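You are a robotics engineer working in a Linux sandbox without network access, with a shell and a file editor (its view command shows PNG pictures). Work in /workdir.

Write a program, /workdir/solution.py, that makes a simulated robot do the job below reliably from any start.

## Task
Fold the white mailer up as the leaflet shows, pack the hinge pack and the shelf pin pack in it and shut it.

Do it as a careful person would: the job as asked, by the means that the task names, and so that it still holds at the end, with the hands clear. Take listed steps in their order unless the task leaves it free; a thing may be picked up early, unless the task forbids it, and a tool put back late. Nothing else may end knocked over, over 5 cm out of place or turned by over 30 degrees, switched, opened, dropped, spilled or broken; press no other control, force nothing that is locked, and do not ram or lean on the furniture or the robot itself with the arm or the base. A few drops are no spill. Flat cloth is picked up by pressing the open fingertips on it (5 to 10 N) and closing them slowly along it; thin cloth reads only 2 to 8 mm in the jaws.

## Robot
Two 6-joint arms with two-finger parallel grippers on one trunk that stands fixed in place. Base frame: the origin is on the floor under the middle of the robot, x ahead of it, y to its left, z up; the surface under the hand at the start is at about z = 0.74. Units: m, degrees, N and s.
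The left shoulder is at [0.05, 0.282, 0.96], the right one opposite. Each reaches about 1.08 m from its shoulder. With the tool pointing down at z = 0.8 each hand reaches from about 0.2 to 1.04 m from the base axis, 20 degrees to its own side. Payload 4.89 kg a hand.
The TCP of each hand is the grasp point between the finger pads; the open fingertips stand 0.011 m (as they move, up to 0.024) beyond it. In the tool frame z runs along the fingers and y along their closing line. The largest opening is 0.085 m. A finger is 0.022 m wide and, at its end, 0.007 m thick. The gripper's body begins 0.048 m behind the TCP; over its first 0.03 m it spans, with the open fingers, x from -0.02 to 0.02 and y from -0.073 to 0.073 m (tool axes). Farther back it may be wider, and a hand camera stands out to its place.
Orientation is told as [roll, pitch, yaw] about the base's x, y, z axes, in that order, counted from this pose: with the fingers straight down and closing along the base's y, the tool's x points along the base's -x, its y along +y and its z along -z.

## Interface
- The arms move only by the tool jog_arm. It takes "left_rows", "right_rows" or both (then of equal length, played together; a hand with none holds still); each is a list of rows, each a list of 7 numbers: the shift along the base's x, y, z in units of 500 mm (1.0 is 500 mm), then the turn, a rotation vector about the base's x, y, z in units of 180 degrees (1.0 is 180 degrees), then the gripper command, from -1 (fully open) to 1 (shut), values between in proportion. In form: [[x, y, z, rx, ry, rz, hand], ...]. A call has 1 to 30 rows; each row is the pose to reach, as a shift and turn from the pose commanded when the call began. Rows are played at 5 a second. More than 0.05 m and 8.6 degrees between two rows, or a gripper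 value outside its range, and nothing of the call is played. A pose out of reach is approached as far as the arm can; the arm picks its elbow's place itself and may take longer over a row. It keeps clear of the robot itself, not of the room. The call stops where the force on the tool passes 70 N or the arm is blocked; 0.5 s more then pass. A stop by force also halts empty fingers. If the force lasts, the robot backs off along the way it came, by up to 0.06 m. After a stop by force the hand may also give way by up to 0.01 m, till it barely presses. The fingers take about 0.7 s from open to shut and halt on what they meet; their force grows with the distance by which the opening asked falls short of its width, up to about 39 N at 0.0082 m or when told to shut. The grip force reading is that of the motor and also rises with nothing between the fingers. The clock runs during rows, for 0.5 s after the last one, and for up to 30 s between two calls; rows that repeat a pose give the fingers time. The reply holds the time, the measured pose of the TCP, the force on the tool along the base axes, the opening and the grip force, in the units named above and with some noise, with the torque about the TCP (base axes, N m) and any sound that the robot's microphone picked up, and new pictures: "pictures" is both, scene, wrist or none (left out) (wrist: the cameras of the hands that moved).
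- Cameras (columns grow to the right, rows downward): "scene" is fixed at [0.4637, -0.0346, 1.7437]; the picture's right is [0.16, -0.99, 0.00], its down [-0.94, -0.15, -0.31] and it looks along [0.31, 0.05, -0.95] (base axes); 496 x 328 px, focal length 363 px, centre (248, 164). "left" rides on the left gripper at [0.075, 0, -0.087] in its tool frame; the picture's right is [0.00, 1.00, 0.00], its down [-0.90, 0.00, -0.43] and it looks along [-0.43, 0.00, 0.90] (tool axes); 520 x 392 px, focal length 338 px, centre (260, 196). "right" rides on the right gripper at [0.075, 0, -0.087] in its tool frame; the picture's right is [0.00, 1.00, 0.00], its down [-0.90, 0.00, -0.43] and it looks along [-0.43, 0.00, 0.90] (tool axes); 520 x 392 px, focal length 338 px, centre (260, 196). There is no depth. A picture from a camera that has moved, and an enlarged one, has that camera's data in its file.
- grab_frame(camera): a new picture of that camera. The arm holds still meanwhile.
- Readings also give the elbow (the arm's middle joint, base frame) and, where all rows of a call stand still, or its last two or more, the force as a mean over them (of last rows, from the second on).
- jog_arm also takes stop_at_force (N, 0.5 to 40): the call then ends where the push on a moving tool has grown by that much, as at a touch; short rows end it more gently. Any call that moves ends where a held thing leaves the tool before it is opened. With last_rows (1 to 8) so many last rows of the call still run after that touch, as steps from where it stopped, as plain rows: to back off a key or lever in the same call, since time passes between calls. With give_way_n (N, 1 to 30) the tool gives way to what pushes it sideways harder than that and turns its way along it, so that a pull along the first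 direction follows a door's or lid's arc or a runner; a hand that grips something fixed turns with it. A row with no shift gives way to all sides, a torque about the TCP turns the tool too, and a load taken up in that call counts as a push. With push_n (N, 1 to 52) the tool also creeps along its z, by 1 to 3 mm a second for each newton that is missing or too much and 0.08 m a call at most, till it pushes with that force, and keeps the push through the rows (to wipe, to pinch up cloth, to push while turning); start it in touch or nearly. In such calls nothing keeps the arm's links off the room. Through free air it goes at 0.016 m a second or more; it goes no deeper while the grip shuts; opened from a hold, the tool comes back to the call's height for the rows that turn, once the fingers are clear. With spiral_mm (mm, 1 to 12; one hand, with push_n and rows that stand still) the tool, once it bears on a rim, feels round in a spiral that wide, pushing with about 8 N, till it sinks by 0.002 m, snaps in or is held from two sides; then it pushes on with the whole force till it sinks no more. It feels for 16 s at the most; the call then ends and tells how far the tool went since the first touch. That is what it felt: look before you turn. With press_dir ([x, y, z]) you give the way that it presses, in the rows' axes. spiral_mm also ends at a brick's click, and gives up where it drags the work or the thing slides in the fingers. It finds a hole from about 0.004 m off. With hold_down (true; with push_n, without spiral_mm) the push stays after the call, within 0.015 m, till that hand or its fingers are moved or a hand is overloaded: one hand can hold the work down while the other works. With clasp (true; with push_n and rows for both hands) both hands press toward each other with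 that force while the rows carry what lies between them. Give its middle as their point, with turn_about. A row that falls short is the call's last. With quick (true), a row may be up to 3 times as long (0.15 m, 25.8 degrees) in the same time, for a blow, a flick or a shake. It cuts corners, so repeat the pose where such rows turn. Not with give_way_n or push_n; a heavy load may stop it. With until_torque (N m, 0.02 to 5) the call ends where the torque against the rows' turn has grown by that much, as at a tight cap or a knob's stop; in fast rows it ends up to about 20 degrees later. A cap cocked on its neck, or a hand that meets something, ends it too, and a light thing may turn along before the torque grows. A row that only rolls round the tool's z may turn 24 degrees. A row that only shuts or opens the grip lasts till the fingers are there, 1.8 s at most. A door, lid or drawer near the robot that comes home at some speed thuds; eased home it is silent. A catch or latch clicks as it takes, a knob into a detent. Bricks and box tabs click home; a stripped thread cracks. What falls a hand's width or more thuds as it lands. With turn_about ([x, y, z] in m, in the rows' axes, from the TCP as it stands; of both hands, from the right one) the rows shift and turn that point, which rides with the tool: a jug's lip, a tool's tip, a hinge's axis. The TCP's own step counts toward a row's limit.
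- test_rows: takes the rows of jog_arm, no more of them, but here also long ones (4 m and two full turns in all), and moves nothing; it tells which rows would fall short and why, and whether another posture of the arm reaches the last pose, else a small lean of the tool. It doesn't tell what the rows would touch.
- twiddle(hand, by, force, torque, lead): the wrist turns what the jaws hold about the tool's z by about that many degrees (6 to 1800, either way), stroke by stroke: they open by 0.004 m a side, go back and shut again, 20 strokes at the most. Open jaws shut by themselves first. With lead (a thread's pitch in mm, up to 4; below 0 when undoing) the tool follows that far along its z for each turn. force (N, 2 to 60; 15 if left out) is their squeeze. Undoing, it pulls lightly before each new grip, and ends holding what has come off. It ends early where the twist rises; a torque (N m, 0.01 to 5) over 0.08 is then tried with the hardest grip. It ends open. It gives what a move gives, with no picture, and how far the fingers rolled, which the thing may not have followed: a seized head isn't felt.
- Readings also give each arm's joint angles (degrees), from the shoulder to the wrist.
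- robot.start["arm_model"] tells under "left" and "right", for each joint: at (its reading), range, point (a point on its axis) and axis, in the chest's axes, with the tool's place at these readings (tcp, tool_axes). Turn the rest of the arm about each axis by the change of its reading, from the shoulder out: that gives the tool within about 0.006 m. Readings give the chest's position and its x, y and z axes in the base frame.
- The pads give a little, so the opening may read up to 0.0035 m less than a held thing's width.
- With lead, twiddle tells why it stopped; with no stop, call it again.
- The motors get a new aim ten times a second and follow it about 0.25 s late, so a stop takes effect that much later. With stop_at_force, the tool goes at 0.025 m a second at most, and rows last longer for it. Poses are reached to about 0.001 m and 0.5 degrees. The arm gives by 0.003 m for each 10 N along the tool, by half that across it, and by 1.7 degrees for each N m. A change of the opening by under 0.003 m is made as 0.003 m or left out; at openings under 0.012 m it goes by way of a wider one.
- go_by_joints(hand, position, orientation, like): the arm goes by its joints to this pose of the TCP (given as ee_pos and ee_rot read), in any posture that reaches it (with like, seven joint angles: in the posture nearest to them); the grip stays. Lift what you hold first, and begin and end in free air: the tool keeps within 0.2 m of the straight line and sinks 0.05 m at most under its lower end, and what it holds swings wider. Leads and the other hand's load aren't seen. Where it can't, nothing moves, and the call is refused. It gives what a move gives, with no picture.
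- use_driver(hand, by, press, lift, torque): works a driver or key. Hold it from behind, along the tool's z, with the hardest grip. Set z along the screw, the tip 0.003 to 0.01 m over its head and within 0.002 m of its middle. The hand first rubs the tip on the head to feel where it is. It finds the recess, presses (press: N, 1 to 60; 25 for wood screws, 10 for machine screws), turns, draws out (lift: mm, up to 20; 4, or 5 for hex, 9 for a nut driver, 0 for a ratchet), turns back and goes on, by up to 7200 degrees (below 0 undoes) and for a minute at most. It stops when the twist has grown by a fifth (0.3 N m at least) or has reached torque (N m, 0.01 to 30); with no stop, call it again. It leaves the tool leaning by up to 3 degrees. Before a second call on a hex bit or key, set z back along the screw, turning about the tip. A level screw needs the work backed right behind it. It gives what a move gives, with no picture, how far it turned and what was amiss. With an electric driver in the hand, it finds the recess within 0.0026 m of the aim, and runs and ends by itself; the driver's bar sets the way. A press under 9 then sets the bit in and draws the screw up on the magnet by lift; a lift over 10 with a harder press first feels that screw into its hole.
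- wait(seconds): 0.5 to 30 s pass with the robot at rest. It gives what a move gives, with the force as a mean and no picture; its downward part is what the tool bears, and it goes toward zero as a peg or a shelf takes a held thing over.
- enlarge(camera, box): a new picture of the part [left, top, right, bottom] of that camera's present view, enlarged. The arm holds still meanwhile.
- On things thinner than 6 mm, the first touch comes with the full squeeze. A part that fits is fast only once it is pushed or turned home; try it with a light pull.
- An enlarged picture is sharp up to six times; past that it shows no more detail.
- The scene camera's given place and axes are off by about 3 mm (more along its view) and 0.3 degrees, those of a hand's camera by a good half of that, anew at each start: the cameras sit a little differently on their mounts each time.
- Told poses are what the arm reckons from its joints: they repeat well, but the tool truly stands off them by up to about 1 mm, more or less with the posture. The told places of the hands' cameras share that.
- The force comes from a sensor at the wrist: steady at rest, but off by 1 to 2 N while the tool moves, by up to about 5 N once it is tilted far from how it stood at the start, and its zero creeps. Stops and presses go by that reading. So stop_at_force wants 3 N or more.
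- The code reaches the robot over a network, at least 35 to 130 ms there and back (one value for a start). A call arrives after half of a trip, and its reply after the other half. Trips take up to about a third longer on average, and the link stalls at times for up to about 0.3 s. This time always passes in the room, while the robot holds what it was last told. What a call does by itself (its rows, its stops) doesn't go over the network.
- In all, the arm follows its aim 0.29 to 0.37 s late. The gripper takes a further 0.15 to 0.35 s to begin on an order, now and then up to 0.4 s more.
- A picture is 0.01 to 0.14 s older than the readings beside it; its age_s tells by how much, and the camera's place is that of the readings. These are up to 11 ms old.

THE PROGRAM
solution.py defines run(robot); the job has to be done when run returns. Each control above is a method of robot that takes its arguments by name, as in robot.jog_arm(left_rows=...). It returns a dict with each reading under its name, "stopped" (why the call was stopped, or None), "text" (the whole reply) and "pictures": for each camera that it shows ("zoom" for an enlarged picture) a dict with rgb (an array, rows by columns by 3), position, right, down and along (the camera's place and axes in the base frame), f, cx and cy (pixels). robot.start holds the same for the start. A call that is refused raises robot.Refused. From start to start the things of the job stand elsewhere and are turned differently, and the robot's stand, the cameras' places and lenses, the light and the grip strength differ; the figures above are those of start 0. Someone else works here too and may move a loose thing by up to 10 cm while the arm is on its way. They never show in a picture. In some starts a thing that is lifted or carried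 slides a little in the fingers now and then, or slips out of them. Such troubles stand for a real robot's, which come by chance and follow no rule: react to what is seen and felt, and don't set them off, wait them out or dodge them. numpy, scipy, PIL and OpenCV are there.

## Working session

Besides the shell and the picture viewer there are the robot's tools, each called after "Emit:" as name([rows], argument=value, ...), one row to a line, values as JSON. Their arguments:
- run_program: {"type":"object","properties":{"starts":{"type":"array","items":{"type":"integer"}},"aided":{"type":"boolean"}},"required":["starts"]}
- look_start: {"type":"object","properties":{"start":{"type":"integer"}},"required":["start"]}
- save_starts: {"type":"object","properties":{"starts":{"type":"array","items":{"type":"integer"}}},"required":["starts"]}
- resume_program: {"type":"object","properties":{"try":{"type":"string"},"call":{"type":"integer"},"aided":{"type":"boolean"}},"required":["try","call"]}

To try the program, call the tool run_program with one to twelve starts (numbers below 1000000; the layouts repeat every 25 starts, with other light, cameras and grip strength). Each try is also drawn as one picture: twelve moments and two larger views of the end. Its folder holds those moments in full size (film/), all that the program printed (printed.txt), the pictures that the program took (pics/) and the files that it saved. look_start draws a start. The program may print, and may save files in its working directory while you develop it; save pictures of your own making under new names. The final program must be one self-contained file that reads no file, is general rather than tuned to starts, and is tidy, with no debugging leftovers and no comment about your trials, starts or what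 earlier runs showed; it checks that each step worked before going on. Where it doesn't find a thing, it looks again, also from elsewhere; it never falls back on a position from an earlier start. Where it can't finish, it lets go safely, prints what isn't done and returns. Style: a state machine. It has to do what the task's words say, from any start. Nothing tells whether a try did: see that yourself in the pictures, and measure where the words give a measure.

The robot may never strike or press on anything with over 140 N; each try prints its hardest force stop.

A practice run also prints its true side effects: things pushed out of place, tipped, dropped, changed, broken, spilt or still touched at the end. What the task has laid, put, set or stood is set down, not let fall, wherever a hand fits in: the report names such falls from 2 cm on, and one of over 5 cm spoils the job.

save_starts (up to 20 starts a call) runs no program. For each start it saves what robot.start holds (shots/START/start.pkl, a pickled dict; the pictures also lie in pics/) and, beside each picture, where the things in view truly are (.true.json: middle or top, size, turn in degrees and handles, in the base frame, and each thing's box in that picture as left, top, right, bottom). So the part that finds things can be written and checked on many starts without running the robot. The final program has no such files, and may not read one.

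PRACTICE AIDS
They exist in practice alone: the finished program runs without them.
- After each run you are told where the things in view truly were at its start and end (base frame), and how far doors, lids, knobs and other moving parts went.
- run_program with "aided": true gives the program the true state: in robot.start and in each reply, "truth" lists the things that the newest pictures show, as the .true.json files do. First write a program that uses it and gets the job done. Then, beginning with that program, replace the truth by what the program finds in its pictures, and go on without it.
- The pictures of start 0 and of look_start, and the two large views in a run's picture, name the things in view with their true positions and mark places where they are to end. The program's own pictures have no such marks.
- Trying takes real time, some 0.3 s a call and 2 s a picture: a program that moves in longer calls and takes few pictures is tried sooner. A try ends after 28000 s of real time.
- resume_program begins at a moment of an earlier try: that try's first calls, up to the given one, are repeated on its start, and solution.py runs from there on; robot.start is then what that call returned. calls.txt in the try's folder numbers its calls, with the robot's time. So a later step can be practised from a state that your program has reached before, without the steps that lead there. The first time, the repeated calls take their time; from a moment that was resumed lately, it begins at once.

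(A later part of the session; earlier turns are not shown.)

```bash
cd /workdir && ls && wc -l src/*.py && cat mk.sh ds.sh rs.sh && cat src/e_job.py
```

```text
__pycache__
cl.sh
dev
ds.sh
endm.py
geo.py
keep_v1.py
keep_v2.py
lg.sh
mk.sh
mont.py
pics
rect.py
rect2.py
rs.sh
runs
shots
sm.sh
solution.py
src
src_bak8
src_v1
src_v2
start0
tab.py
xs.sh
  157 src/a_geo.py
  372 src/b_vision.py
  208 src/c_arms.py
  292 src/d_folds.py
  557 src/e_job.py
 1586 total
#!/bin/bash
cd /workdir
if [ -z "$1" ]; then cat src/*.py > solution.py; else cat src/*.py dev/overlay.py dev/$1.py > solution.py; fi
python3 -m py_compile solution.py
#!/bin/bash
# ds.sh statefile pack u last
cd /workdir; (echo "STATE=$(cat $1)"; echo "FIRST='pack'; LAST='$4'; DROP=('$2',$3)"; cat dev/vis.py dev/drop.py dev/x1.py) > dev/x.py; ./mk.sh x
#!/bin/bash
# short result per start: troubles, repeated tasks, stops, last true angles
cd /workdir; n=${1:-$(ls runs | sort -V | tail -1 | cut -c1-3)}
for d in runs/${n}_start${2:-*}; do L=$d/log.txt; echo "== $d g=$(grep -m1 -oE 'hold_down:[0-9]+\].* g[0-9]+' $L | grep -oE '[0-9]+$')"
grep -E '^BEGIN' $L | sed -E 's/ call.*//; s/BEGIN //' | uniq -c | awk '$1>1 || /finding the (packs|mailer$)|sliding the box|cameras/' | sed -E 's/  +/ /g' | tr '\n' ';'; echo
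grep -E '^PRINT|FELLSHORT|LOOK.*none|thud' $L | grep -v 'is folded' | W=150 ./cl.sh | head -8
grep -E 'STOP' $L | grep -vE 'set_down|left the tool' | W=200 ./cl.sh | head -4
grep -E '^LOOK' $L | awk '{split($4,a,"/"); if (a[1]<0.88) print}' | W=150 ./cl.sh | head -4
grep -A12 Traceback $d/printed.txt | tail -5; done
# ---------------------------------------------------------------- the job

OVERHANGING, SETTLED = 68, 100      # from the table's edge to the middle of the base, at first and later
FARTHEST = 775                      # the x up to which a hand gets behind the box
PACK_PLACES = {'hinge pack': V(-28, 4, CARD), 'shelf pin pack': V(29, 4, CARD)}
BENT_BACK = -15                     # the front ears, once the front wall has been bent far enough to stand
SPRUNG_SIDE = {'outer wall': 52, 'wall top': 50, 'inner wall': 68}      # bent over, but not locked
STEPS = {'back_wall': 'raising the back wall', 'front_wall': 'raising the front wall', 'ears': 'folding the ears in',
         'side_walls': 'locking the side walls', 'pack': 'packing the packs', 'flaps': "folding the lid's flaps",
         'shut': 'shutting the lid'}


class Job:
    """Each state looks at what is still to do, does a part of it, and names the next state."""

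    def __init__(self, robot):
        self.arms = Arms(robot)
        self.z, self.edge, self.ends = TABLE_Z, None, {}
        self.table_colours, self.mounts = {}, {}
        self.mailer, self.packs, self.packed = None, {}, set()
        self.views, self.doubtful, self.fixed = [], [], set()
        self.tries, self.held, self.lid_felt_down = {}, None, False
        self.to_do = dict(STEPS)

    # ------------------------------------------------------------ looking

    def view(self, camera, box=None):
        if box is None:
            picture = self.arms.call('grab_frame', camera=camera)['pictures'][camera]
        else:
            picture = self.arms.call('enlarge', camera=camera, box=box)['pictures']['zoom']
        view = View(camera, picture, self.arms.grippers(camera), self.table_colours.get(camera))
        view.remount(self.mounts.get(camera, np.zeros(6)))
        self.table_colours.setdefault(camera, view.table_colour)
        return view

    def raise_hands(self, goals):
        """Lifts the hands over everything on the table and takes them to their goals."""
        arms, ways = self.arms, {}
        height = 250 if self.mailer and self.mailer.get('back wall') > 5 else 60
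        for s in goals:
            u, v, z = arms.pose(s)[0]
            ways[s] = [to((u, v, z + 50)), to((u, v, max(z + 50, height)), RX(20) @ DOWN)] if z < height - 10 else []
        try:
            arms.move_both({s: ways[s] + [goal] for s, goal in goals.items()})
        except OutOfReach:
            for s, goal in goals.items():
                for waypoint in ways[s] + [goal]:
                    with suppress(OutOfReach):
                        arms.move(s, [waypoint])

    def look(self, eye, target, roll=0):
        """Both hands' views; eye and target are those of the right hand, and the left one mirrors them."""
        self.raise_hands({s: looking(V(*eye) * (s, 1, 1), V(*target) * (s, 1, 1), roll * s) for s in SIDES})
        return [self.view(side) for side in SIDES.values()]

    def at_table(self, x=0):
        self.arms.work_at((x, 0, self.z), -90)

    def at_mailer(self):
        self.arms.work_at(self.mailer.origin(), self.mailer.yaw)

    def overview(self):
        """The fixed camera's view, with the arms out of its way."""
        self.at_table()
        self.raise_hands({s: to((480 * s, 380, 300), DOWN, 0) for s in SIDES})
        return self.view('scene')

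    def on_table(self, x, y):
        """Whether a place is on the table and not in the box."""
        c, s = cos_sin(self.mailer.yaw)
        dx, dy = x - self.mailer.x, y - self.mailer.y
        in_box = (abs(c * dx + s * dy) < HALF_WIDTH) & (abs(c * dy - s * dx) < HALF_DEPTH) & bool(self.fixed)
        return (x > self.edge) & (x < self.edge + 560) & (y < self.ends[-1]) & (y > -self.ends[1]) & ~in_box

    def look_at_mailer(self, attempt):
        """One hand looks from nearer the robot than the other, so that no wall is edge-on to both."""
        if self.mailer.get('back wall') > 5:
            self.at_mailer()
            eyes = (((-130, -250, 350), (130, -120, 380)), ((-200, -110, 450), (200, -260, 420)))[attempt]
            goals = {s: looking(V(*eye), (10 * s, 10, 40)) for s, eye in zip(SIDES, eyes)}
        else:
            self.at_table(self.edge + OVERHANGING)
            eye = ((120, -30, 430), (200, -90, 470))[attempt]
            goals = {s: looking(V(*eye) * (s, 1, 1), (20 * s, 60, 0)) for s in SIDES}
        self.raise_hands(goals)
        return [self.view(side) for side in SIDES.values()]

    def find_mailer(self, views, mailer):
        """Searches the whole table for a mailer that is folded like the given one."""
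        guesses = search_mailer(views, mailer.changed({'x': 760, 'y': 0, 'yaw': -90}), 300, 180, 14)
        guesses = [fit_mailer(views, guess, {'x': 20, 'y': 20, 'yaw': 10}, (6, 3, 2)) for guess in guesses]
        best = max(guesses, key=lambda guess: surplus(views, guess))
        if surplus(views, best) < 10:
            raise Failed('the mailer is not seen on the table')
        self.mailer = best

    def inspect(self):
        """Measures the mailer anew, unless nothing has been touched since the last look."""
        for attempt in range(0 if self.views else 2):
            views = self.look_at_mailer(attempt)
            # Until it is known how the cameras sit, their views need not agree with each other.
            found = recognise(views if self.mounts else [views[attempt]], self.mailer, self.doubtful, self.fixed,
                              least_share=(0.7, 0.62)[attempt])
            if found:
                self.mailer, self.views, self.doubtful = found, views, []
                break
        if not self.views:
            self.begin('finding the mailer')
            self.find_mailer([self.overview()], self.mailer)
            return self.inspect()
        self.at_mailer()
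        return self.mailer

    def begin(self, task, limit=4, folds=None):
        """Counts a try at a task, and notes the angles that it should leave."""
        self.tries[task] = self.tries.get(task, 0) + 1
        if self.tries[task] > limit:
            raise GivenUp(f'{task} did not succeed in {limit} tries')
        self.views = []
        if folds:
            self.expect(folds)

    def expect(self, folds):
        self.mailer = self.mailer.changed(folds)
        self.doubtful = list(dict.fromkeys([*self.doubtful, *folds]))
        self.fixed -= set(folds)

    def fix(self, creases):
        """Notes that these creases are locked at a right angle."""
        self.fixed.update(creases)
        self.mailer = self.mailer.changed(dict.fromkeys(self.fixed, 90))
        self.doubtful = [name for name in self.doubtful if name not in self.fixed]

    def seek_pack(self, name):
        """Looks for a pack all over the table: with the fixed camera, then with those of the hands."""
        scene = self.overview()
        for spot in find_spots(scene, self.z, self.on_table):
            half = V(90, 60) * scene.f / np.linalg.norm(spot - scene.eye)
            middle = np.clip(scene.project(spot), half, 2 * scene.centre - half)
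            self.note_packs([self.view('scene', [*map(float, middle - half), *map(float, middle + half)])])
            if len(self.packs) + len(self.packed) == len(PACKS):
                return
        self.at_table(self.edge)
        for u, v in ((400, 90), (400, 270), (140, 270), (140, 90)):
            if name not in self.packs:
                self.note_packs(self.look((u, min(v - 110, FARTHEST - 30 - self.edge), 370), (u, v, 0)))
        if name not in self.packs:
            raise Failed(f'the {name} is not seen on the table')

    def note_packs(self, views):
        for name in PACKS:
            for view in views:
                if name not in self.packs and name not in self.packed:
                    pack = find_pack(view, name, self.z, self.on_table)
                    if pack:
                        self.packs[name] = pack

    # ------------------------------------------------------------ handling the packs

    def grasp_for(self, s, pack, any_way):
        """A grip within reach: (yaw of its frame, tilt, width). It is across the pack unless any_way allows more."""
        heading = np.degrees(np.arctan2(pack.foot[1] + 330 * s, pack.foot[0]))
        for quarter in (0, 1) if any_way else (0,):
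            yaw = heading - 90 + wrap(pack.yaw + 90 * quarter - heading, 180)
            self.arms.work_at(pack.foot, yaw)
            for tilt in (15, 30):
                tip, axes, *_ = self.grip(tilt)
                if self.arms.reaches(s, [to(tip - 130 * axes[:, 2], axes), to(tip + (0, 6, 0)), to(tip + (0, 6, 35))]):
                    return yaw, tilt, pack.size[1 - quarter]
        return None

    @staticmethod
    def grip(tilt, lift=0, opening=None):
        """The hand round a pack whose foot is at the origin, or so far above it."""
        axes = RX(tilt) @ DOWN
        return to(V(0, 2, bulk(axes) + 4.5 + lift), axes, opening)

    def pick(self, s, name, any_way):
        """Lifts a pack, looking at it twice on the way down; gives the grip's tilt and width."""
        arms, pack = self.arms, self.packs.pop(name)
        grasp = self.grasp_for(s, pack, any_way)
        if not grasp:
            raise Failed(f'the {name} is out of reach')
        yaw, tilt, width = grasp
        tip, axes, *_ = self.grip(tilt)
        arms.move(s, [to(tip + (0, -60, 240), axes, WIDE)])
        for distance in (130, 50):
            arms.move(s, [to(tip - distance * axes[:, 2])])
            seen = find_pack(self.view(SIDES[s]), name, self.z, self.on_table)
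            if not seen or np.linalg.norm(seen.foot - pack.foot) > 25 or abs(wrap(seen.yaw - pack.yaw, 180)) > 20:
                if seen:
                    self.packs[name] = seen
                raise Failed(f'the {name} is no longer where it was')
            yaw, pack = yaw + wrap(seen.yaw - pack.yaw, 180), seen
            arms.work_at(pack.foot, yaw)
        opening = min(WIDE, width + 26)
        arms.move(s, [to(tip + (0, -3, 22), axes, opening)] + STILL)
        if arms.move(s, [to(tip)], stop_at_force=8):
            raise Failed(f'the fingers met something beside the {name}')
        arms.move(s, [to(opening=width - 4), to(), to(opening=0)] + STILL * 3)
        self.held = s, tilt, pack.foot, yaw
        self.carry(s, name, width, [self.grip(tilt, 25)])
        return tilt, width

    def carry(self, s, name, width, waypoints):
        for way in (None, waypoints):
            if way:
                self.arms.move(s, way, 150)
            if abs(self.arms.opening(s) - width + 1) > 6:
                raise Failed(f'the {name} is not between the fingers')

    def set_down(self, s, name, tilt, width):
        """Lowers the pack on to the origin until it bears there, and lets go."""
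        arms = self.arms
        self.carry(s, name, width, [self.grip(tilt, 25)])
        arms.move(s, [self.grip(tilt, -4)], stop_at_force=4)
        tip, axes, _ = arms.pose(s)
        self.held = None
        arms.move(s, [to(opening=width + 8)] + STILL * 3)
        arms.move(s, [to(tip - 30 * axes[:, 2], speed=80), to(tip - 90 * axes[:, 2])])

    def move_aside(self, name):
        """Lays a pack beside the place of work, lengthwise along x."""
        s = -1 if self.packs[name].foot[1] > 0 else 1
        place = self.free_place(s, name)
        tilt, width = self.pick(s, name, any_way=True)
        self.arms.work_at(place, -90 if width < PACKS[name][0] else -90 - 90 * s)
        self.set_down(s, name, tilt, width)
        seen = find_pack(self.view(SIDES[s]), name, self.z, self.on_table)
        if seen:
            self.packs[name] = seen

    def swept_outline(self):
        """Points of the mailer's outline on its way to the place of work."""
        axes, shifts = self.mailer.placed()
        outline = np.einsum('kij,kj->ki', axes[RIM_PANEL, :, :2], RIM_PLACE) + shifts[RIM_PANEL]
        return np.vstack([outline + t * self.way_to_edge() for t in np.linspace(0, 1, 6)])[:, :2]

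    def way_to_edge(self):
        middle = self.mailer.origin() + RZ(self.mailer.yaw) @ BLANK_MIDDLE
        return V(self.edge + OVERHANGING + BLANK_MIDDLE[1], 0, self.z) - middle

    def in_the_way(self, place, margin):
        return abs(place[1]) < 290 + margin or np.linalg.norm(self.swept_outline() - place[:2], axis=1).min() < margin

    def free_place(self, s, name):
        for out in (385, 420, 455, 490):
            for back in (110, 170, 230, 60):
                place = V(self.edge + back, -s * out, self.z)
                if (out < self.ends[s] - 50 and not self.in_the_way(place, 75)
                        and all(np.linalg.norm(pack.foot - place) > 110
                                for pack in self.packs.values() if pack.name != name)):
                    return place
        raise Failed('there is no free place for a pack')

    # ------------------------------------------------------------ the states

    def survey(self):
        self.begin('finding the mailer and the table')
        views = [self.overview()]
        if self.tries['finding the mailer and the table'] > 1:
            views = self.look((150, 520, 500), (50, 700, 0))
        self.find_mailer(views, Mailer(0, 0, 0, self.z))
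        edge = find_table_edge(views[0], self.z)
        if edge is None:
            raise Failed('the edge of the table is not seen')
        self.at_table(edge)
        sides = self.look((400, 30, 430), (400, 85, 0))
        edges = [x for x in (find_table_edge(view, self.z, edge - 70, edge + 80) for view in sides) if x]
        if len(edges) < 2 or np.ptp(edges) > 10:
            edges = [x for x in edges if abs(x - edge) < 15]
        if not edges:
            raise Failed('no two views agree on the edge of the table')
        self.edge = np.mean(edges)
        self.ends = {s: find_table_end(view, self.z, self.edge, s) for s, view in zip(SIDES, sides)}
        self.note_packs(sides)
        return self.make_room

    def make_room(self):
        for name in PACKS:
            if name not in self.packs:
                self.begin('finding the packs', 16)
                self.seek_pack(name)
        for name, pack in self.packs.items():
            if self.in_the_way(pack.foot, 60):
                self.begin(f'moving the {name} aside', 10)
                self.move_aside(name)
                return self.make_room
        return self.align

    def align(self):
        """Slides the blank under two fingertips until its front wall overhangs the table's edge."""
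        arms, mailer = self.arms, self.inspect()
        way, twist = self.way_to_edge(), wrap(-90 - mailer.yaw)
        if abs(twist) < 2 and abs(way[0]) < 4 and abs(way[1]) < 15:
            return self.back_wall if self.mounts else self.calibrate
        self.begin('sliding the blank to the edge', 20)
        # The fingers slip on the card, so it follows them by about half.
        twist = np.clip(twist / 0.45, -120, 120) if np.linalg.norm(way) < 70 else 0
        way *= min(1 / 0.55, 90 / np.linalg.norm(way))
        middle, apart = (V(0, 0, 0), 125) if mailer.get('back wall') > 20 else (BLANK_MIDDLE, 90)
        arms.work_at(mailer.origin() + RZ(mailer.yaw) @ middle, -90)
        axes = {s: RY(22 * s) @ RX(12) @ DOWN for s in SIDES}
        on_card = CARD + bulk(axes[1])

        def finger(s, part, z):
            return way @ arms.axes * (part - 0.22) + RZ(twist * (part - 0.5)) @ V(apart * s, 0, 0) + (0, 0, z)

        arms.move_both({s: [to(finger(s, 0, 60), axes[s], 0), to(finger(s, 0, on_card + 3))] for s in SIDES})
        arms.move_both({s: STILL * 4 for s in SIDES}, push_n=6, press_dir=[0, 0, -1])
        heights = {s: arms.tip(s)[2] for s in SIDES}
        parts = np.linspace(0, 1, int(abs(twist) / 12) + 3)[1:]
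        arms.move_both({s: [to(finger(s, part, heights[s])) for part in parts] + STILL for s in SIDES}, 60,
                       push_n=6, press_dir=[0, 0, -1], stop_at_force=25)
        arms.move_both({s: [to(arms.pose(s)[0] + (0, 0, 20))] for s in SIDES})
        yaw = mailer.yaw + 0.45 * twist
        x, y, _ = arms.origin + 0.55 * way - RZ(yaw) @ middle
        self.mailer = mailer.changed({'x': x, 'y': y, 'yaw': yaw})
        return self.align

    def calibrate(self):
        """The flat blank, seen from two places by each hand, shows how the cameras really sit."""
        self.inspect()
        views = self.views + self.look((230, 40, 270), (120, 40, 0), 80)
        mounts = dict.fromkeys(SIDES.values())
        mailer = fit_mailer(views, self.mailer, {'x': 20, 'y': 20, 'yaw': 10}, mounts=mounts)
        if share_seen(views, mailer) < 0.85:
            self.begin('checking the cameras')
            return self.align
        self.mailer, self.mounts = mailer, mounts
        edges = [find_table_edge(view, self.z, self.edge - 25, self.edge + 25) for view in views]
        self.edge = np.median([edge for edge in edges if edge] or [self.edge])
        return self.back_wall

    def overhangs(self):
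        return abs(self.mailer.x - self.edge - OVERHANGING) < 8 and abs(wrap(self.mailer.yaw + 90)) < 5

    def back_wall(self):
        angle = self.inspect().get('back wall')
        if angle > 65:
            return self.front_wall
        if angle < 12 and not self.overhangs():
            return self.align
        self.begin('raising the back wall', folds={'back wall': 80})
        self.mailer.angles.setdefault('lid', 0)
        fold_back_wall(self.arms, angle)
        return self.back_wall

    def front_wall(self):
        angle = self.inspect().get('front wall')
        if angle > (82 if self.tries.get('raising the front wall', 0) < 2 else 75):
            return self.ears
        if angle < 25 and not self.overhangs():
            return self.align
        self.begin('raising the front wall',
                   folds={'front wall': 87, 'left front ear': BENT_BACK, 'right front ear': BENT_BACK})
        fold_front_wall(self.arms, angle)
        return self.front_wall

    def hold_front_wall(self, s, y=None):
        """Takes the mailer by its front wall and brings it from the table's edge to where both hands reach it."""
        mailer = self.mailer
        place = mailer.changed({'x': min(self.edge + SETTLED, FARTHEST), 'yaw': np.clip(mailer.yaw, -93, -87),
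                                'y': np.clip(mailer.y, -15, 15) if y is None else y})
        take_front_wall(self.arms, s, mailer.get('front wall'), 33 if self.packed else 26, place)
        self.mailer = place

    def settled(self):
        return -20 < self.mailer.x - min(self.edge + SETTLED, FARTHEST) < 10 and abs(wrap(self.mailer.yaw + 90)) < 7

    def slide_box(self, y):
        self.begin('sliding the box', 12)
        s = -1 if y > self.mailer.y else 1
        self.hold_front_wall(s, y)
        leave_front_wall(self.arms, s)

    def ears(self):
        mailer = self.inspect()
        for s in (1, -1):
            ears = {f'{SIDES[s]} {name} ear': end for name, end in (('back', 1), ('front', -1))}
            ears = {name: end for name, end in ears.items() if mailer.get(name) < 72}
            if ears:
                self.begin(f'folding the {SIDES[s]} ears in', folds=dict.fromkeys(ears, 90))
                self.hold_front_wall(-s)
                for name, end in ears.items():
                    fold_ear(self.arms, s, end, mailer.get(name), 90 - mailer.get('back wall') if end > 0 else 0)
                leave_front_wall(self.arms, -s)
                return self.ears
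        return self.side_walls

    def side_walls(self):
        arms, mailer = self.arms, self.inspect()
        loose = [s for s in (1, -1) if f'{SIDES[s]} inner wall' not in self.fixed
                 or mailer.get(f'{SIDES[s]} outer wall') < 80]
        if not loose:
            self.fix(name for name in PANELS if name.endswith(('wall', 'ear')))
            return self.pack
        if abs(mailer.y) > 30 or not self.settled():
            self.slide_box(0)
            return self.side_walls
        self.begin('folding the side walls')
        wall = mailer.get('back wall')
        if len(loose) == 1:
            arms.move(-loose[0], [to((-EAR_CREASE * loose[0], -40, 100), ASTRIDE, 26)])
        for s in loose:
            outer, top, inner = folds = [f'{SIDES[s]} {name}' for name in SPRUNG_SIDE]
            sprung, first = mailer.get(outer) > 25, s != loose[-1]
            if not first:
                take_side_wall(arms, -s)
                if len(loose) == 2:
                    leave_side(arms, s)
            elif sprung:
                take_ears(arms, -s)
            else:
                self.expect({'back wall': 80})
                draw_back_wall_up(arms, s, wall)
                take_ears(arms, -s)
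                leave_side(arms, s)
            self.expect(dict(zip(folds, SPRUNG_SIDE.values())))
            (catch_side if sprung else raise_side)(arms, s)
            if first and sprung:
                leave_side(arms, -s)
                draw_back_wall_up(arms, -s, wall)
            lock_side(arms, s)
            self.expect({outer: 90, 'front wall': 90, 'back wall': 90})
            self.fix([top, inner])
        for hand in (-s, s):
            leave_side(arms, hand)
        return self.side_walls

    def pack(self):
        arms, mailer = self.arms, self.inspect()
        for name, place in PACK_PLACES.items():
            extent = extent_in_box(self.views, name, mailer)
            if extent is not None:
                if name in self.packed and abs(extent[:, 0]).max() < 72:
                    continue
                self.begin(f'shifting the {name} in the box')
                draw_pack(arms, extent.mean(0), place[:2] + (0, 6))
                self.packed.add(name)
                return self.pack
            self.packed.discard(name)
            if name not in self.packs:
                self.begin('finding the packs', 16)
                self.seek_pack(name)
                return self.pack
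            y = self.packs[name].foot[1]
            s = -1 if y > mailer.y else 1
            short_of_room = s * (np.clip(y + 290 * s, -200, 200) - mailer.y)
            if short_of_room > 15 or not self.settled():
                self.slide_box(mailer.y + s * max(short_of_room, 0))
                return self.pack
            self.begin(f'packing the {name}', 12)
            if not self.grasp_for(s, self.packs[name], any_way=False):
                self.move_aside(name)
                return self.pack
            tilt, width = self.pick(s, name, any_way=False)
            arms.work_at(mailer.origin() + RZ(mailer.yaw) @ place, mailer.yaw)
            tip, axes, *_ = self.grip(tilt)
            beside = 170 * s - place[0]
            clear_of_the_wing = to(tip + (arms.pose(s)[0][0], -12, 25), axes)
            self.carry(s, name, width,
                       [clear_of_the_wing, to(tip + (beside + 25 * s, -12, 25)), to(tip + (beside, -12, 70))])
            self.carry(s, name, width, [to(tip + (0, -5, 70)), to(tip + (0, 0, 60))])
            self.set_down(s, name, tilt, width)
            self.packed.add(name)
            return self.pack
        return self.flaps

    def flaps(self):
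        arms, mailer = self.arms, self.inspect()
        lid = mailer.get('back wall') + mailer.get('lid') - 90
        for s in (1, -1):
            name = f'{SIDES[s]} lid wing'
            if mailer.get(name) < 86:
                self.begin(f'folding the {name}', folds={name: 95})
                self.hold_front_wall(-s)
                fold_wing(arms, s, lid)
                leave_front_wall(arms, -s)
                return self.flaps
        if mailer.get('tuck flap') < 50:
            self.begin('folding the tuck flap', folds={'tuck flap': 63})
            self.hold_front_wall(1)
            fold_tuck_flap(arms, lid, mailer.get('tuck flap'))
            leave_front_wall(arms, 1)
            return self.flaps
        return self.shut

    def shut(self):
        lid = self.inspect().get('lid')
        if lid > 85 and self.lid_felt_down:
            return None
        if lid < 20 and (abs(self.mailer.y) > 30 or not self.settled()):
            self.slide_box(0)
            return self.shut
        self.begin('shutting the lid', folds={'lid': 91, 'tuck flap': 88})
        self.lid_felt_down = shut_lid(self.arms, lid)
        return self.shut

    # ------------------------------------------------------------ the machine

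    def put_back(self):
        """Lowers a pack that is still between the fingers on to the place that it was taken from."""
        arms, (s, tilt, foot, yaw), self.held = self.arms, self.held, None
        if arms.opening(s) > 12:
            arms.move(s, [to((*arms.pose(s)[0][:2], 85))])
            arms.work_at(foot, yaw)
            arms.move(s, [self.grip(tilt, 75), self.grip(tilt, 30)], 150)
            arms.move(s, [self.grip(tilt, -4)], stop_at_force=4)

    def let_go(self):
        """Opens the fingers a little and draws both hands back along them."""
        arms, self.views = self.arms, []
        for s in SIDES:
            arms.follow(s)
        if self.held:
            with suppress(Failed):
                self.put_back()
        for s in SIDES:
            tip, axes, _ = arms.pose(s)
            if tip[2] < 240:
                with suppress(Failed):
                    arms.move(s, [to(opening=min(WIDE, arms.opening(s) + 20))] + STILL * 2
                              + [to(tip - 70 * axes[:, 2], speed=100)])

    def stand_clear(self):
        self.let_go()
        self.at_table()
        with suppress(Failed):
            self.raise_hands({s: to((300 * s, 450, 350), DOWN) for s in SIDES})

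    def work(self):
        state, troubles = self.survey, 0
        while state:
            try:
                following = state()
            except (Failed, ValueError, cv2.error) as trouble:
                troubles += 1
                print(f'In "{state.__name__}", {trouble}.')
                if troubles > 24:
                    raise GivenUp('too many steps went wrong')
                self.let_go()
            else:
                if following not in (state, self.align):
                    self.to_do.pop(state.__name__, None)
                state = following


def run(robot):
    job = Job(robot)
    try:
        job.work()
        print('The mailer is folded, packed and shut.')
    except GivenUp as reason:
        job.stand_clear()
        print(f'Given up, since {reason}. Not done: {", ".join(job.to_do.values())}.')
```

```bash
cd /workdir && cat src/d_folds.py
```

```text
# ---------------------------------------------------------------- the folds, in the mailer's frame
# Card springs back by two fifths of a fold, so each crease is bent well past its right angle and held there.

def behind_lid(angle, slant):
    """The right hand behind the lid, while that is still in line with the back wall."""
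    axes = leaning(np.interp(angle, [25, 60, 120], [56, 45, 30]), np.interp(angle, [25, 70], [slant, 0]), 12)
    c, s = cos_sin(angle)
    radius, u = np.interp(angle, [115, 145], [175, 140]), np.interp(angle, [115, 145], [70, 45])
    return pushing(V(u, HALF_DEPTH + radius * c, CARD / 2 + radius * s), V(0, -s, c), axes, V(1, 0, 0), 19)


def fold_back_wall(arms, angle):
    """Pressing on the overhanging front rocks the lid up, so that a finger can get under it."""
    slant = np.interp(arms.origin[0], [700, 770], [0, -10])
    holding, rocking = leaning(65, -97, -7), leaning(35, -125)
    if angle < 12:
        axes = behind_lid(14, slant)[1]
        low, on_card = bulk(axes) + 3, CARD + bulk(rocking)
        arms.move_both({-1: [to((-25, -92, 60), rocking, 0), to((-25, -92, on_card + 3))],
                        1: [to((150, 60, 170), axes, 0), to((110, 228, 80)), to((110, 228, low))]})
        arms.move(-1, [to((-25, -92, on_card - 8))] + STILL, 20)
        arms.move(1, [to((70, 228, low))], 200)
        arms.move(-1, [to((-25, -92, on_card + 6), speed=60), to((-15, -70, 40)), to((0, -24, 40), holding)])
    else:
        tip, axes, *_ = behind_lid(angle - 10, slant)
        arms.move_both({-1: [to((0, -24, 40), holding, 0)],
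                        1: [to((200, tip[1], 220), axes, 0), to((170, *tip[1:])), to(tip)]})
    arms.hold_down(-1, 0, -24, holding)
    arms.move(1, [behind_lid(a, slant) for a in (20, 30, 45, 60, 75, 90, 105, 120, 130, 140, 146) if a > angle], 150)
    arms.wait(6)
    back = [behind_lid(a, slant) for a in (130, 115, 100, 85, 72)]
    arms.move(1, back + [to(back[-1][0] + (70, 0, 20))], 200)
    arms.lift_off(-1, (0, 0, 15))


def behind_front_wall(angle, first_tilt):
    axes = leaning(np.interp(angle, [30, 60, 110], [first_tilt, 38, 24]),
                   np.interp(angle, [30, 60, 110], [-135, -145, -180]))
    c, s = cos_sin(angle)
    up_the_wall = V(0, -c, s)
    point = V(-26, -HALF_DEPTH, CARD / 2) + up_the_wall * np.interp(angle, [60, 120, 160], [38, 42, 32])
    return pushing(point, V(0, s, c), axes, up_the_wall, 10)


def fold_front_wall(arms, angle):
    """The front wall overhangs the table, so the left hand lifts it from below; near the trunk it leans less."""
    tilt = np.interp(arms.origin[0], [575, 615], [42, 48])
    holding = RY(28) @ DOWN
    start = max(0, angle - 12)
    tip, axes, *_ = behind_front_wall(start, tilt)
    tip = tip - (0, 0, 4)
    arms.move_both({-1: [to((-45, -130, 70), axes, 0)], 1: [to((70, 5, 150), holding, 0), to((40, 15, 60))]})
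    arms.hold_down(1, 30, 20, holding)
    arms.move(-1, [to((tip[0] - 8, -130, tip[2])), to(tip, speed=100)], 150)
    way = [a for a in (0, 15, 30, 45, 60, 75, 90, 105, 120, *range(127, 163, 5)) if a >= start]
    arms.move(-1, [behind_front_wall(a, tilt) for a in way], 70)
    arms.wait(6)
    back = [behind_front_wall(a, tilt) for a in (145, 130, 115, 100, 85, 70)]
    arms.move(-1, back + [to(back[-1][0] + (0, -5, 35))], 100)
    arms.lift_off(1, (10, 0, 20))


def take_front_wall(arms, s, angle, height, place):
    """Hand s holds the front wall upright and slides the mailer to a place. The other hand gets ready."""
    top, there = (-HALF_DEPTH - radius * cos_sin(angle)[0] for radius in (45, height))
    axes, ready = leaning(20, 90 - 90 * s, 90 * s), to((-170 * s, -20, 150), RY(-45 * s) @ DOWN, 0)
    arms.move_both({s: [to((60 * s, top, 110), axes, 32), to((45 * s, top, 70))], -s: [ready]})
    if arms.move(s, [to((30 * s, there, height))], stop_at_force=15):
        raise Failed('the fingers did not get astride the front wall')
    holding = V(30 * s, -HALF_DEPTH, height)
    arms.move(s, [to(opening=0)] + STILL * 2 + [to(holding)] + STILL, 100)
    if not 1.5 < arms.opening(s) < 5.5:
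        raise Failed('the front wall is not between the fingers')
    arms.work_at(place.origin(), place.yaw)
    arms.move_both({s: [to(holding, axes), to(holding - (0, 0, 1.5))] + STILL, -s: [ready]}, 100)


def leave_front_wall(arms, s):
    tip = arms.pose(s)[0]
    arms.move(s, [to(tip + (0, 0, 1.5)), to(opening=30), to(), to(tip + (20 * s, 0, 55)),
                  to(tip + (80 * s, 0, 85), opening=0)], 200)


def behind_ear(s, end, angle, wall_lean):
    """end is -1 for the front ear, 1 for the back one; its wall leans outward by wall_lean."""
    wall = RX(-end * wall_lean)
    c, sn = cos_sin(angle)
    point = V(s * EAR_CREASE, end * HALF_DEPTH, CARD / 2) + wall @ V(34 * s * c, -34 * end * sn, 16)
    return pushing(point, wall @ V(-s * sn, -end * c, 0), RY(s * np.interp(angle, [-80, -45], [10, 45])) @ DOWN)


def fold_ear(arms, s, end, ear, wall_lean):
    """The finger comes from the side, wide enough to pass the end of an ear that is bent back."""
    start = min(ear, 0) - 12
    tip, axes, *_ = behind_ear(s, end, start, wall_lean)
    lane = tip - (0, end * min(ear, 0) / 2, 0)
    arms.move(s, [to((185 * s, 0, 90), RY(45 * s) @ DOWN, 0), to((185 * s, 10 * end, 30)), to((185 * s, *lane[1:])),
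                  to(lane, axes), to(tip)], 200)
    arms.move(s, [behind_ear(s, end, angle, wall_lean) for angle in range(-90, 166, 15) if angle > start], 100)
    arms.wait(2)
    back = [behind_ear(s, end, angle, wall_lean) for angle in (145, 125, 105, 85)]
    arms.move(s, back + [to(back[-1][0] + (40 * s, 0, 5)), to((185 * s, 0, 60))], 120)


def on_back_ear(s, wall):
    leaned = RX(wall - 90)
    return to(V(0, HALF_DEPTH, CARD / 2) + leaned @ V(s * EAR_CREASE, -30, 18), leaned @ RX(22) @ DOWN)


def pinch(arms, s, what):
    arms.move(s, [to(opening=0)] + STILL * 3)
    if not 1.5 < arms.opening(s) < 5.5:
        raise Failed(f'{what} is not between the fingers')


def draw_back_wall_up(arms, s, wall):
    """Hand s holds the back wall upright by its ear: a side wall's top fits only between upright walls."""
    tip, axes, *_ = on_back_ear(s, wall)
    arms.move(s, [to((130 * s, -20, 110), axes, 26), to(tip + (0, -12, 50)), to(tip, speed=80)] + STILL, 200)
    pinch(arms, s, 'the back ear')
    arms.move(s, [on_back_ear(s, angle) for angle in np.linspace(wall, 89.5, 4)] + STILL, 12)


def take_ears(arms, s):
    """Hand s grips both ears of its side, which keeps the front and back wall as they stand."""
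    u = EAR_CREASE * s
    arms.move(s, [to((140 * s, -30, 100), RX(30) @ DOWN, 26), to((u, -25, 80)), to((u, 9, 12), speed=80)] + STILL, 200)
    pinch(arms, s, 'the pair of ears')


ASTRIDE = RX(48) @ DOWN     # astride a side wall, leaning clear of the lid


def behind_outer_wall(s, angle):
    c, sn = cos_sin(angle)
    outward = V(s * c, 0, sn)
    return pushing(V(s * HALF_WIDTH, -5, CARD / 2) + 92 * outward, V(-s * sn, 0, c),
                   RY(s * np.interp(angle, [20, 100], [48, 25])) @ DOWN, outward, 19)


def behind_inner_wall(s, angle):
    c, sn = cos_sin(angle)
    point = V(s * (HALF_WIDTH - 4 * angle / 90 - 39 * sn), angle / 4 - 5, 54.4 + 39 * c)
    axes = RY(s * np.interp(angle, [10, 70], [25, 0])) @ RX(np.interp(angle, [10, 80], [0, 48])) @ DOWN
    return pushing(point, V(-s * c, 0, -sn), axes)


def jaws(s, inner, outer, z, speed=None):
    """Astride side s, with the pads at these distances from the mailer's middle."""
    return to((s * (inner + outer) / 2, np.interp(z, [30, 60], [26, 15]), z), ASTRIDE, outer - inner, speed)


def raise_side(arms, s):
    """The other hand rocks the mailer so that hand s gets under its side, which it lifts and bends over the ears."""
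    arms.follow(-s)
    tip, axes, _ = arms.pose(-s)
    pivot, rock = V(-100 * s, 0, 0), RY(-11 * s)
    down_beside = [to((200 * s, -5, 110), RY(48 * s) @ DOWN, 0), to((240 * s, -5, 60)), to((240 * s, -5, 14))]
    arms.move_both({-s: [to(pivot + rock @ (tip + (0, 0, 2) - pivot), rock @ axes)], s: down_beside}, 200)
    arms.move(s, [to((188 * s, -5, 14))], 200)
    arms.move_both({-s: [to(tip, axes)], s: [behind_outer_wall(s, 25)]}, 60)
    arms.move(s, [behind_outer_wall(s, angle) for angle in (40, 55, 70, 85, 100)], 100)
    arms.move(s, [behind_inner_wall(s, angle) for angle in (20, 35, 50, 65, 80)], 60)
    inner, _, z = arms.pose(s)[0] * (s, 1, 1)
    arms.move(s, [jaws(s, inner, inner + 52, z)] + STILL, 14)
    arms.move(s, [jaws(s, inner, inner + 52, 47)], 40)


def catch_side(arms, s):
    """Gets astride a side that has sprung back: the lower finger sets it upright, the higher one comes down inside."""
    arms.move(s, [to((150 * s, -5, 110), RY(30 * s) @ ASTRIDE, 70), to((122 * s, 18, 75))])
    arms.move(s, [to((118 * s, 20, 55)), to((76 * s, 20, 55)), jaws(s, 57, 109, 47)], 40)


def lock_side(arms, s):
    """Squeezes the inner wall against the outer one and pushes it down until its tab clicks into the slot."""
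    u = EAR_CREASE * s
    for _ in range(3):
        clicks = arms.clicks
        arms.move(s, [jaws(s, 60, 103, 33), jaws(s, 64, 102, 22)] + STILL, 25)
        if arms.opening(s) > 44:
            break
        arms.move(s, [jaws(s, 84, 101, 24, 15), to((u, 26, 26), opening=5, speed=10)] + STILL * 3)
        if arms.opening(s) < 11:
            arms.move(s, [to((u, 26, -4))] + STILL * 6 + [to((u, 26, 4))], 20)
        # As the fingers open, the palm presses the wall's top flat.
        arms.move(s, [to(opening=20)] + STILL * 5)
        arms.move(s, [to((u, 26, 25), opening=26)], 40)
        if arms.clicks > clicks:
            return
    arms.move(s, [jaws(s, 57, 125, 40), jaws(s, 57, 125, 110)], 35)
    raise Failed(f'the {SIDES[s]} tab did not click home')


def take_side_wall(arms, s):
    arms.move(s, [to((EAR_CREASE * s, 15, 25)), to(opening=0)] + STILL * 3, 100)
    if not 6 < arms.opening(s) < 12:
        raise Failed(f'the {SIDES[s]} wall is not between the fingers')


def leave_side(arms, s):
    arms.follow(s)
    tip = arms.pose(s)[0]
    arms.move(s, [to(opening=26), to(), to(tip + (0, -30, 60)), to(tip + (60 * s, -30, 95), opening=0)], 200)


def draw_pack(arms, lying, place):
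    """A fingertip draws a pack that has slipped into the box away from the walls, where the lid's flaps need room."""
    s, axes = 1 if lying[0] > 0 else -1, RX(15) @ DOWN
    u, v = np.clip(lying, (-70, -25), (70, 20))
    arms.move(s, [to((u, v - 25, 170), axes, 0), to((u, v, 85))])
    if not arms.move(s, [to((u, v, 12))], stop_at_force=4):
        raise Failed('the finger met no pack in the box')
    arms.move(s, STILL * 3 + [to((*place, arms.pose(s)[0][2]))] + STILL, 25, push_n=4, press_dir=[0, 0, -1])
    arms.lift_off(s, (0, -10, 50))


def behind_wing(s, angle, lid):
    """The lid gives way to the push, and the finger follows it."""
    c, sn = cos_sin(angle)
    leaned = RX(lid + 10 * c * np.clip(angle / 20, 0, 1))
    point = LID_CREASE + leaned @ V(s * (WING_CREASE + 33 * c), -33 * sn, 52)
    return pushing(point, leaned @ V(-s * sn, -c, 0), RY(50 * s) @ RX(np.interp(angle, [90, 165], [0, 12])) @ DOWN)


def fold_wing(arms, s, lid):
    tip, axes, *_ = behind_wing(s, -15, lid)
    arms.move(s, [to((175 * s, 0, 115), axes, 0), to((175 * s, *tip[1:])), to(tip)], 200)
    arms.move(s, [behind_wing(s, angle, lid) for angle in range(0, 166, 15)], 100)
    arms.wait(5)
    back = [behind_wing(s, angle, lid) for angle in (145, 125, 105, 85)]
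    arms.move(s, back + [to(back[-1][0] + (50 * s, 0, 5))], 100)


def on_tuck_flap(lid, flap):
    turned = RX(lid + flap)
    return to(LID_CREASE + RX(lid) @ V(-40, 0, LID_DEPTH) + turned @ V(0, 0, 24), turned @ RY(-22) @ RZ(-90) @ DOWN)


def fold_tuck_flap(arms, lid, flap):
    """The left hand grips the flap and turns it; the lid is leaned back meanwhile to leave the hand room."""
    tip, axes, *_ = on_tuck_flap(lid, flap)
    arms.move(-1, [to((-150, 0, 230), axes, 40), to(tip - 55 * axes[:, 2]), to(tip, speed=100)], 200)
    pinch(arms, -1, 'the tuck flap')
    way = (0, 15), (0, 30), (-3, 45), (-8, 60), (-15, 75), (-22, 90), (-30, 105), (-38, 118)
    arms.move(-1, [on_tuck_flap(*angles) for angles in way if angles[1] > flap], 100)
    arms.wait(4)
    way = (-25, 100), (-10, 85), (5, 72), (12, 66), (5, 66)
    arms.move(-1, [on_tuck_flap(*angles) for angles in way] + [to(opening=30), to()], 100)
    tip, axes, _ = arms.pose(-1)
    arms.move(-1, [to(tip - 45 * axes[:, 2])], 200)


def over_tuck_crease(lid, flap, down_the_flap=30, tilt=0):
    """The open fingers astride the tuck flap's crease: one tip on the flap, the other on the lid."""
    closing, flap_back, lid_back = (RX(angle)[:, 1] for angle in (tilt, lid + flap, lid))
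    front = LID_CREASE + RX(lid) @ V(0, 0, LID_DEPTH) + RX(lid + flap) @ V(0, CARD / 2, down_the_flap)
    front[2] += max(0, 6.5 * flap_back @ closing) / max(flap_back[2], 0.3)
    opening = min(46, ((LID_CREASE - front) @ lid_back + CARD / 2) / (closing @ lid_back))
    return to(front + closing * opening / 2, RX(tilt) @ RZ(-90) @ DOWN, opening)


def on_lid(lid, from_crease=20, opening=40):
    """The rear one of the open fingers on the lid."""
    return to(LID_CREASE + RX(lid) @ V(0, CARD / 2, LID_DEPTH - from_crease) - (0, opening / 2, 0),
              RZ(-90) @ DOWN, opening)


def shut_lid(arms, lid):
    """The left hand brings the lid down and steers the flap inside the front wall; the right one backs the box.

    True if the finger on the lid got down to the height of the walls.
    """
    backing = RZ(23) @ RY(55) @ RZ(179) @ DOWN
    round_the_side = [to((190, -20, 150), RY(20) @ DOWN, 0), to((190, 60, 110), RY(30) @ RZ(-90) @ DOWN),
                      to((160, 86, 80), backing), to((30, 80, 30))]
    arms.move(1, round_the_side + [to((30, HALF_DEPTH + bulk(backing, V(0, 1, 0)), 30), speed=60)])
    way = [step for step in ((-10, 55), (0, 65), (10, 72), (20, 75), (30, 75), (40, 75)) if step[0] > lid - 22]
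    way = [over_tuck_crease(*step, tilt=np.interp(step[0], [-10, 20], [10, 0])) for step in way + [(50, 76)]]
    arms.move(-1, [to((-30, -20, 235), way[0][1], 46), to(way[0][0] + (0, 0, 25))], 200)
    arms.move(-1, way + STILL, 60)
    # The flap is bent well inward, so that its end passes clear behind the front wall.
    for way in (((50, 92, 29, 8), (50, 113, 28, 16), (54, 124, 27, 22)),
                ((60, 126, 26, 27), (67, 123, 25, 28), (73, 110, 23, 26))):
        arms.move(-1, [over_tuck_crease(*step) for step in way] + STILL, 25)
    arms.move(-1, [on_lid(75, 25)] + [on_lid(angle) for angle in (80, 86, 90, 93)] + STILL * 5, 25)
    down = arms.tip(-1)[2] < LID_CREASE[2] + 3
    arms.move(-1, [to(arms.pose(-1)[0] + (0, 0, 25), speed=25), to((-60, -60, 200))])
    arms.move(1, round_the_side[::-1])
    return down
```

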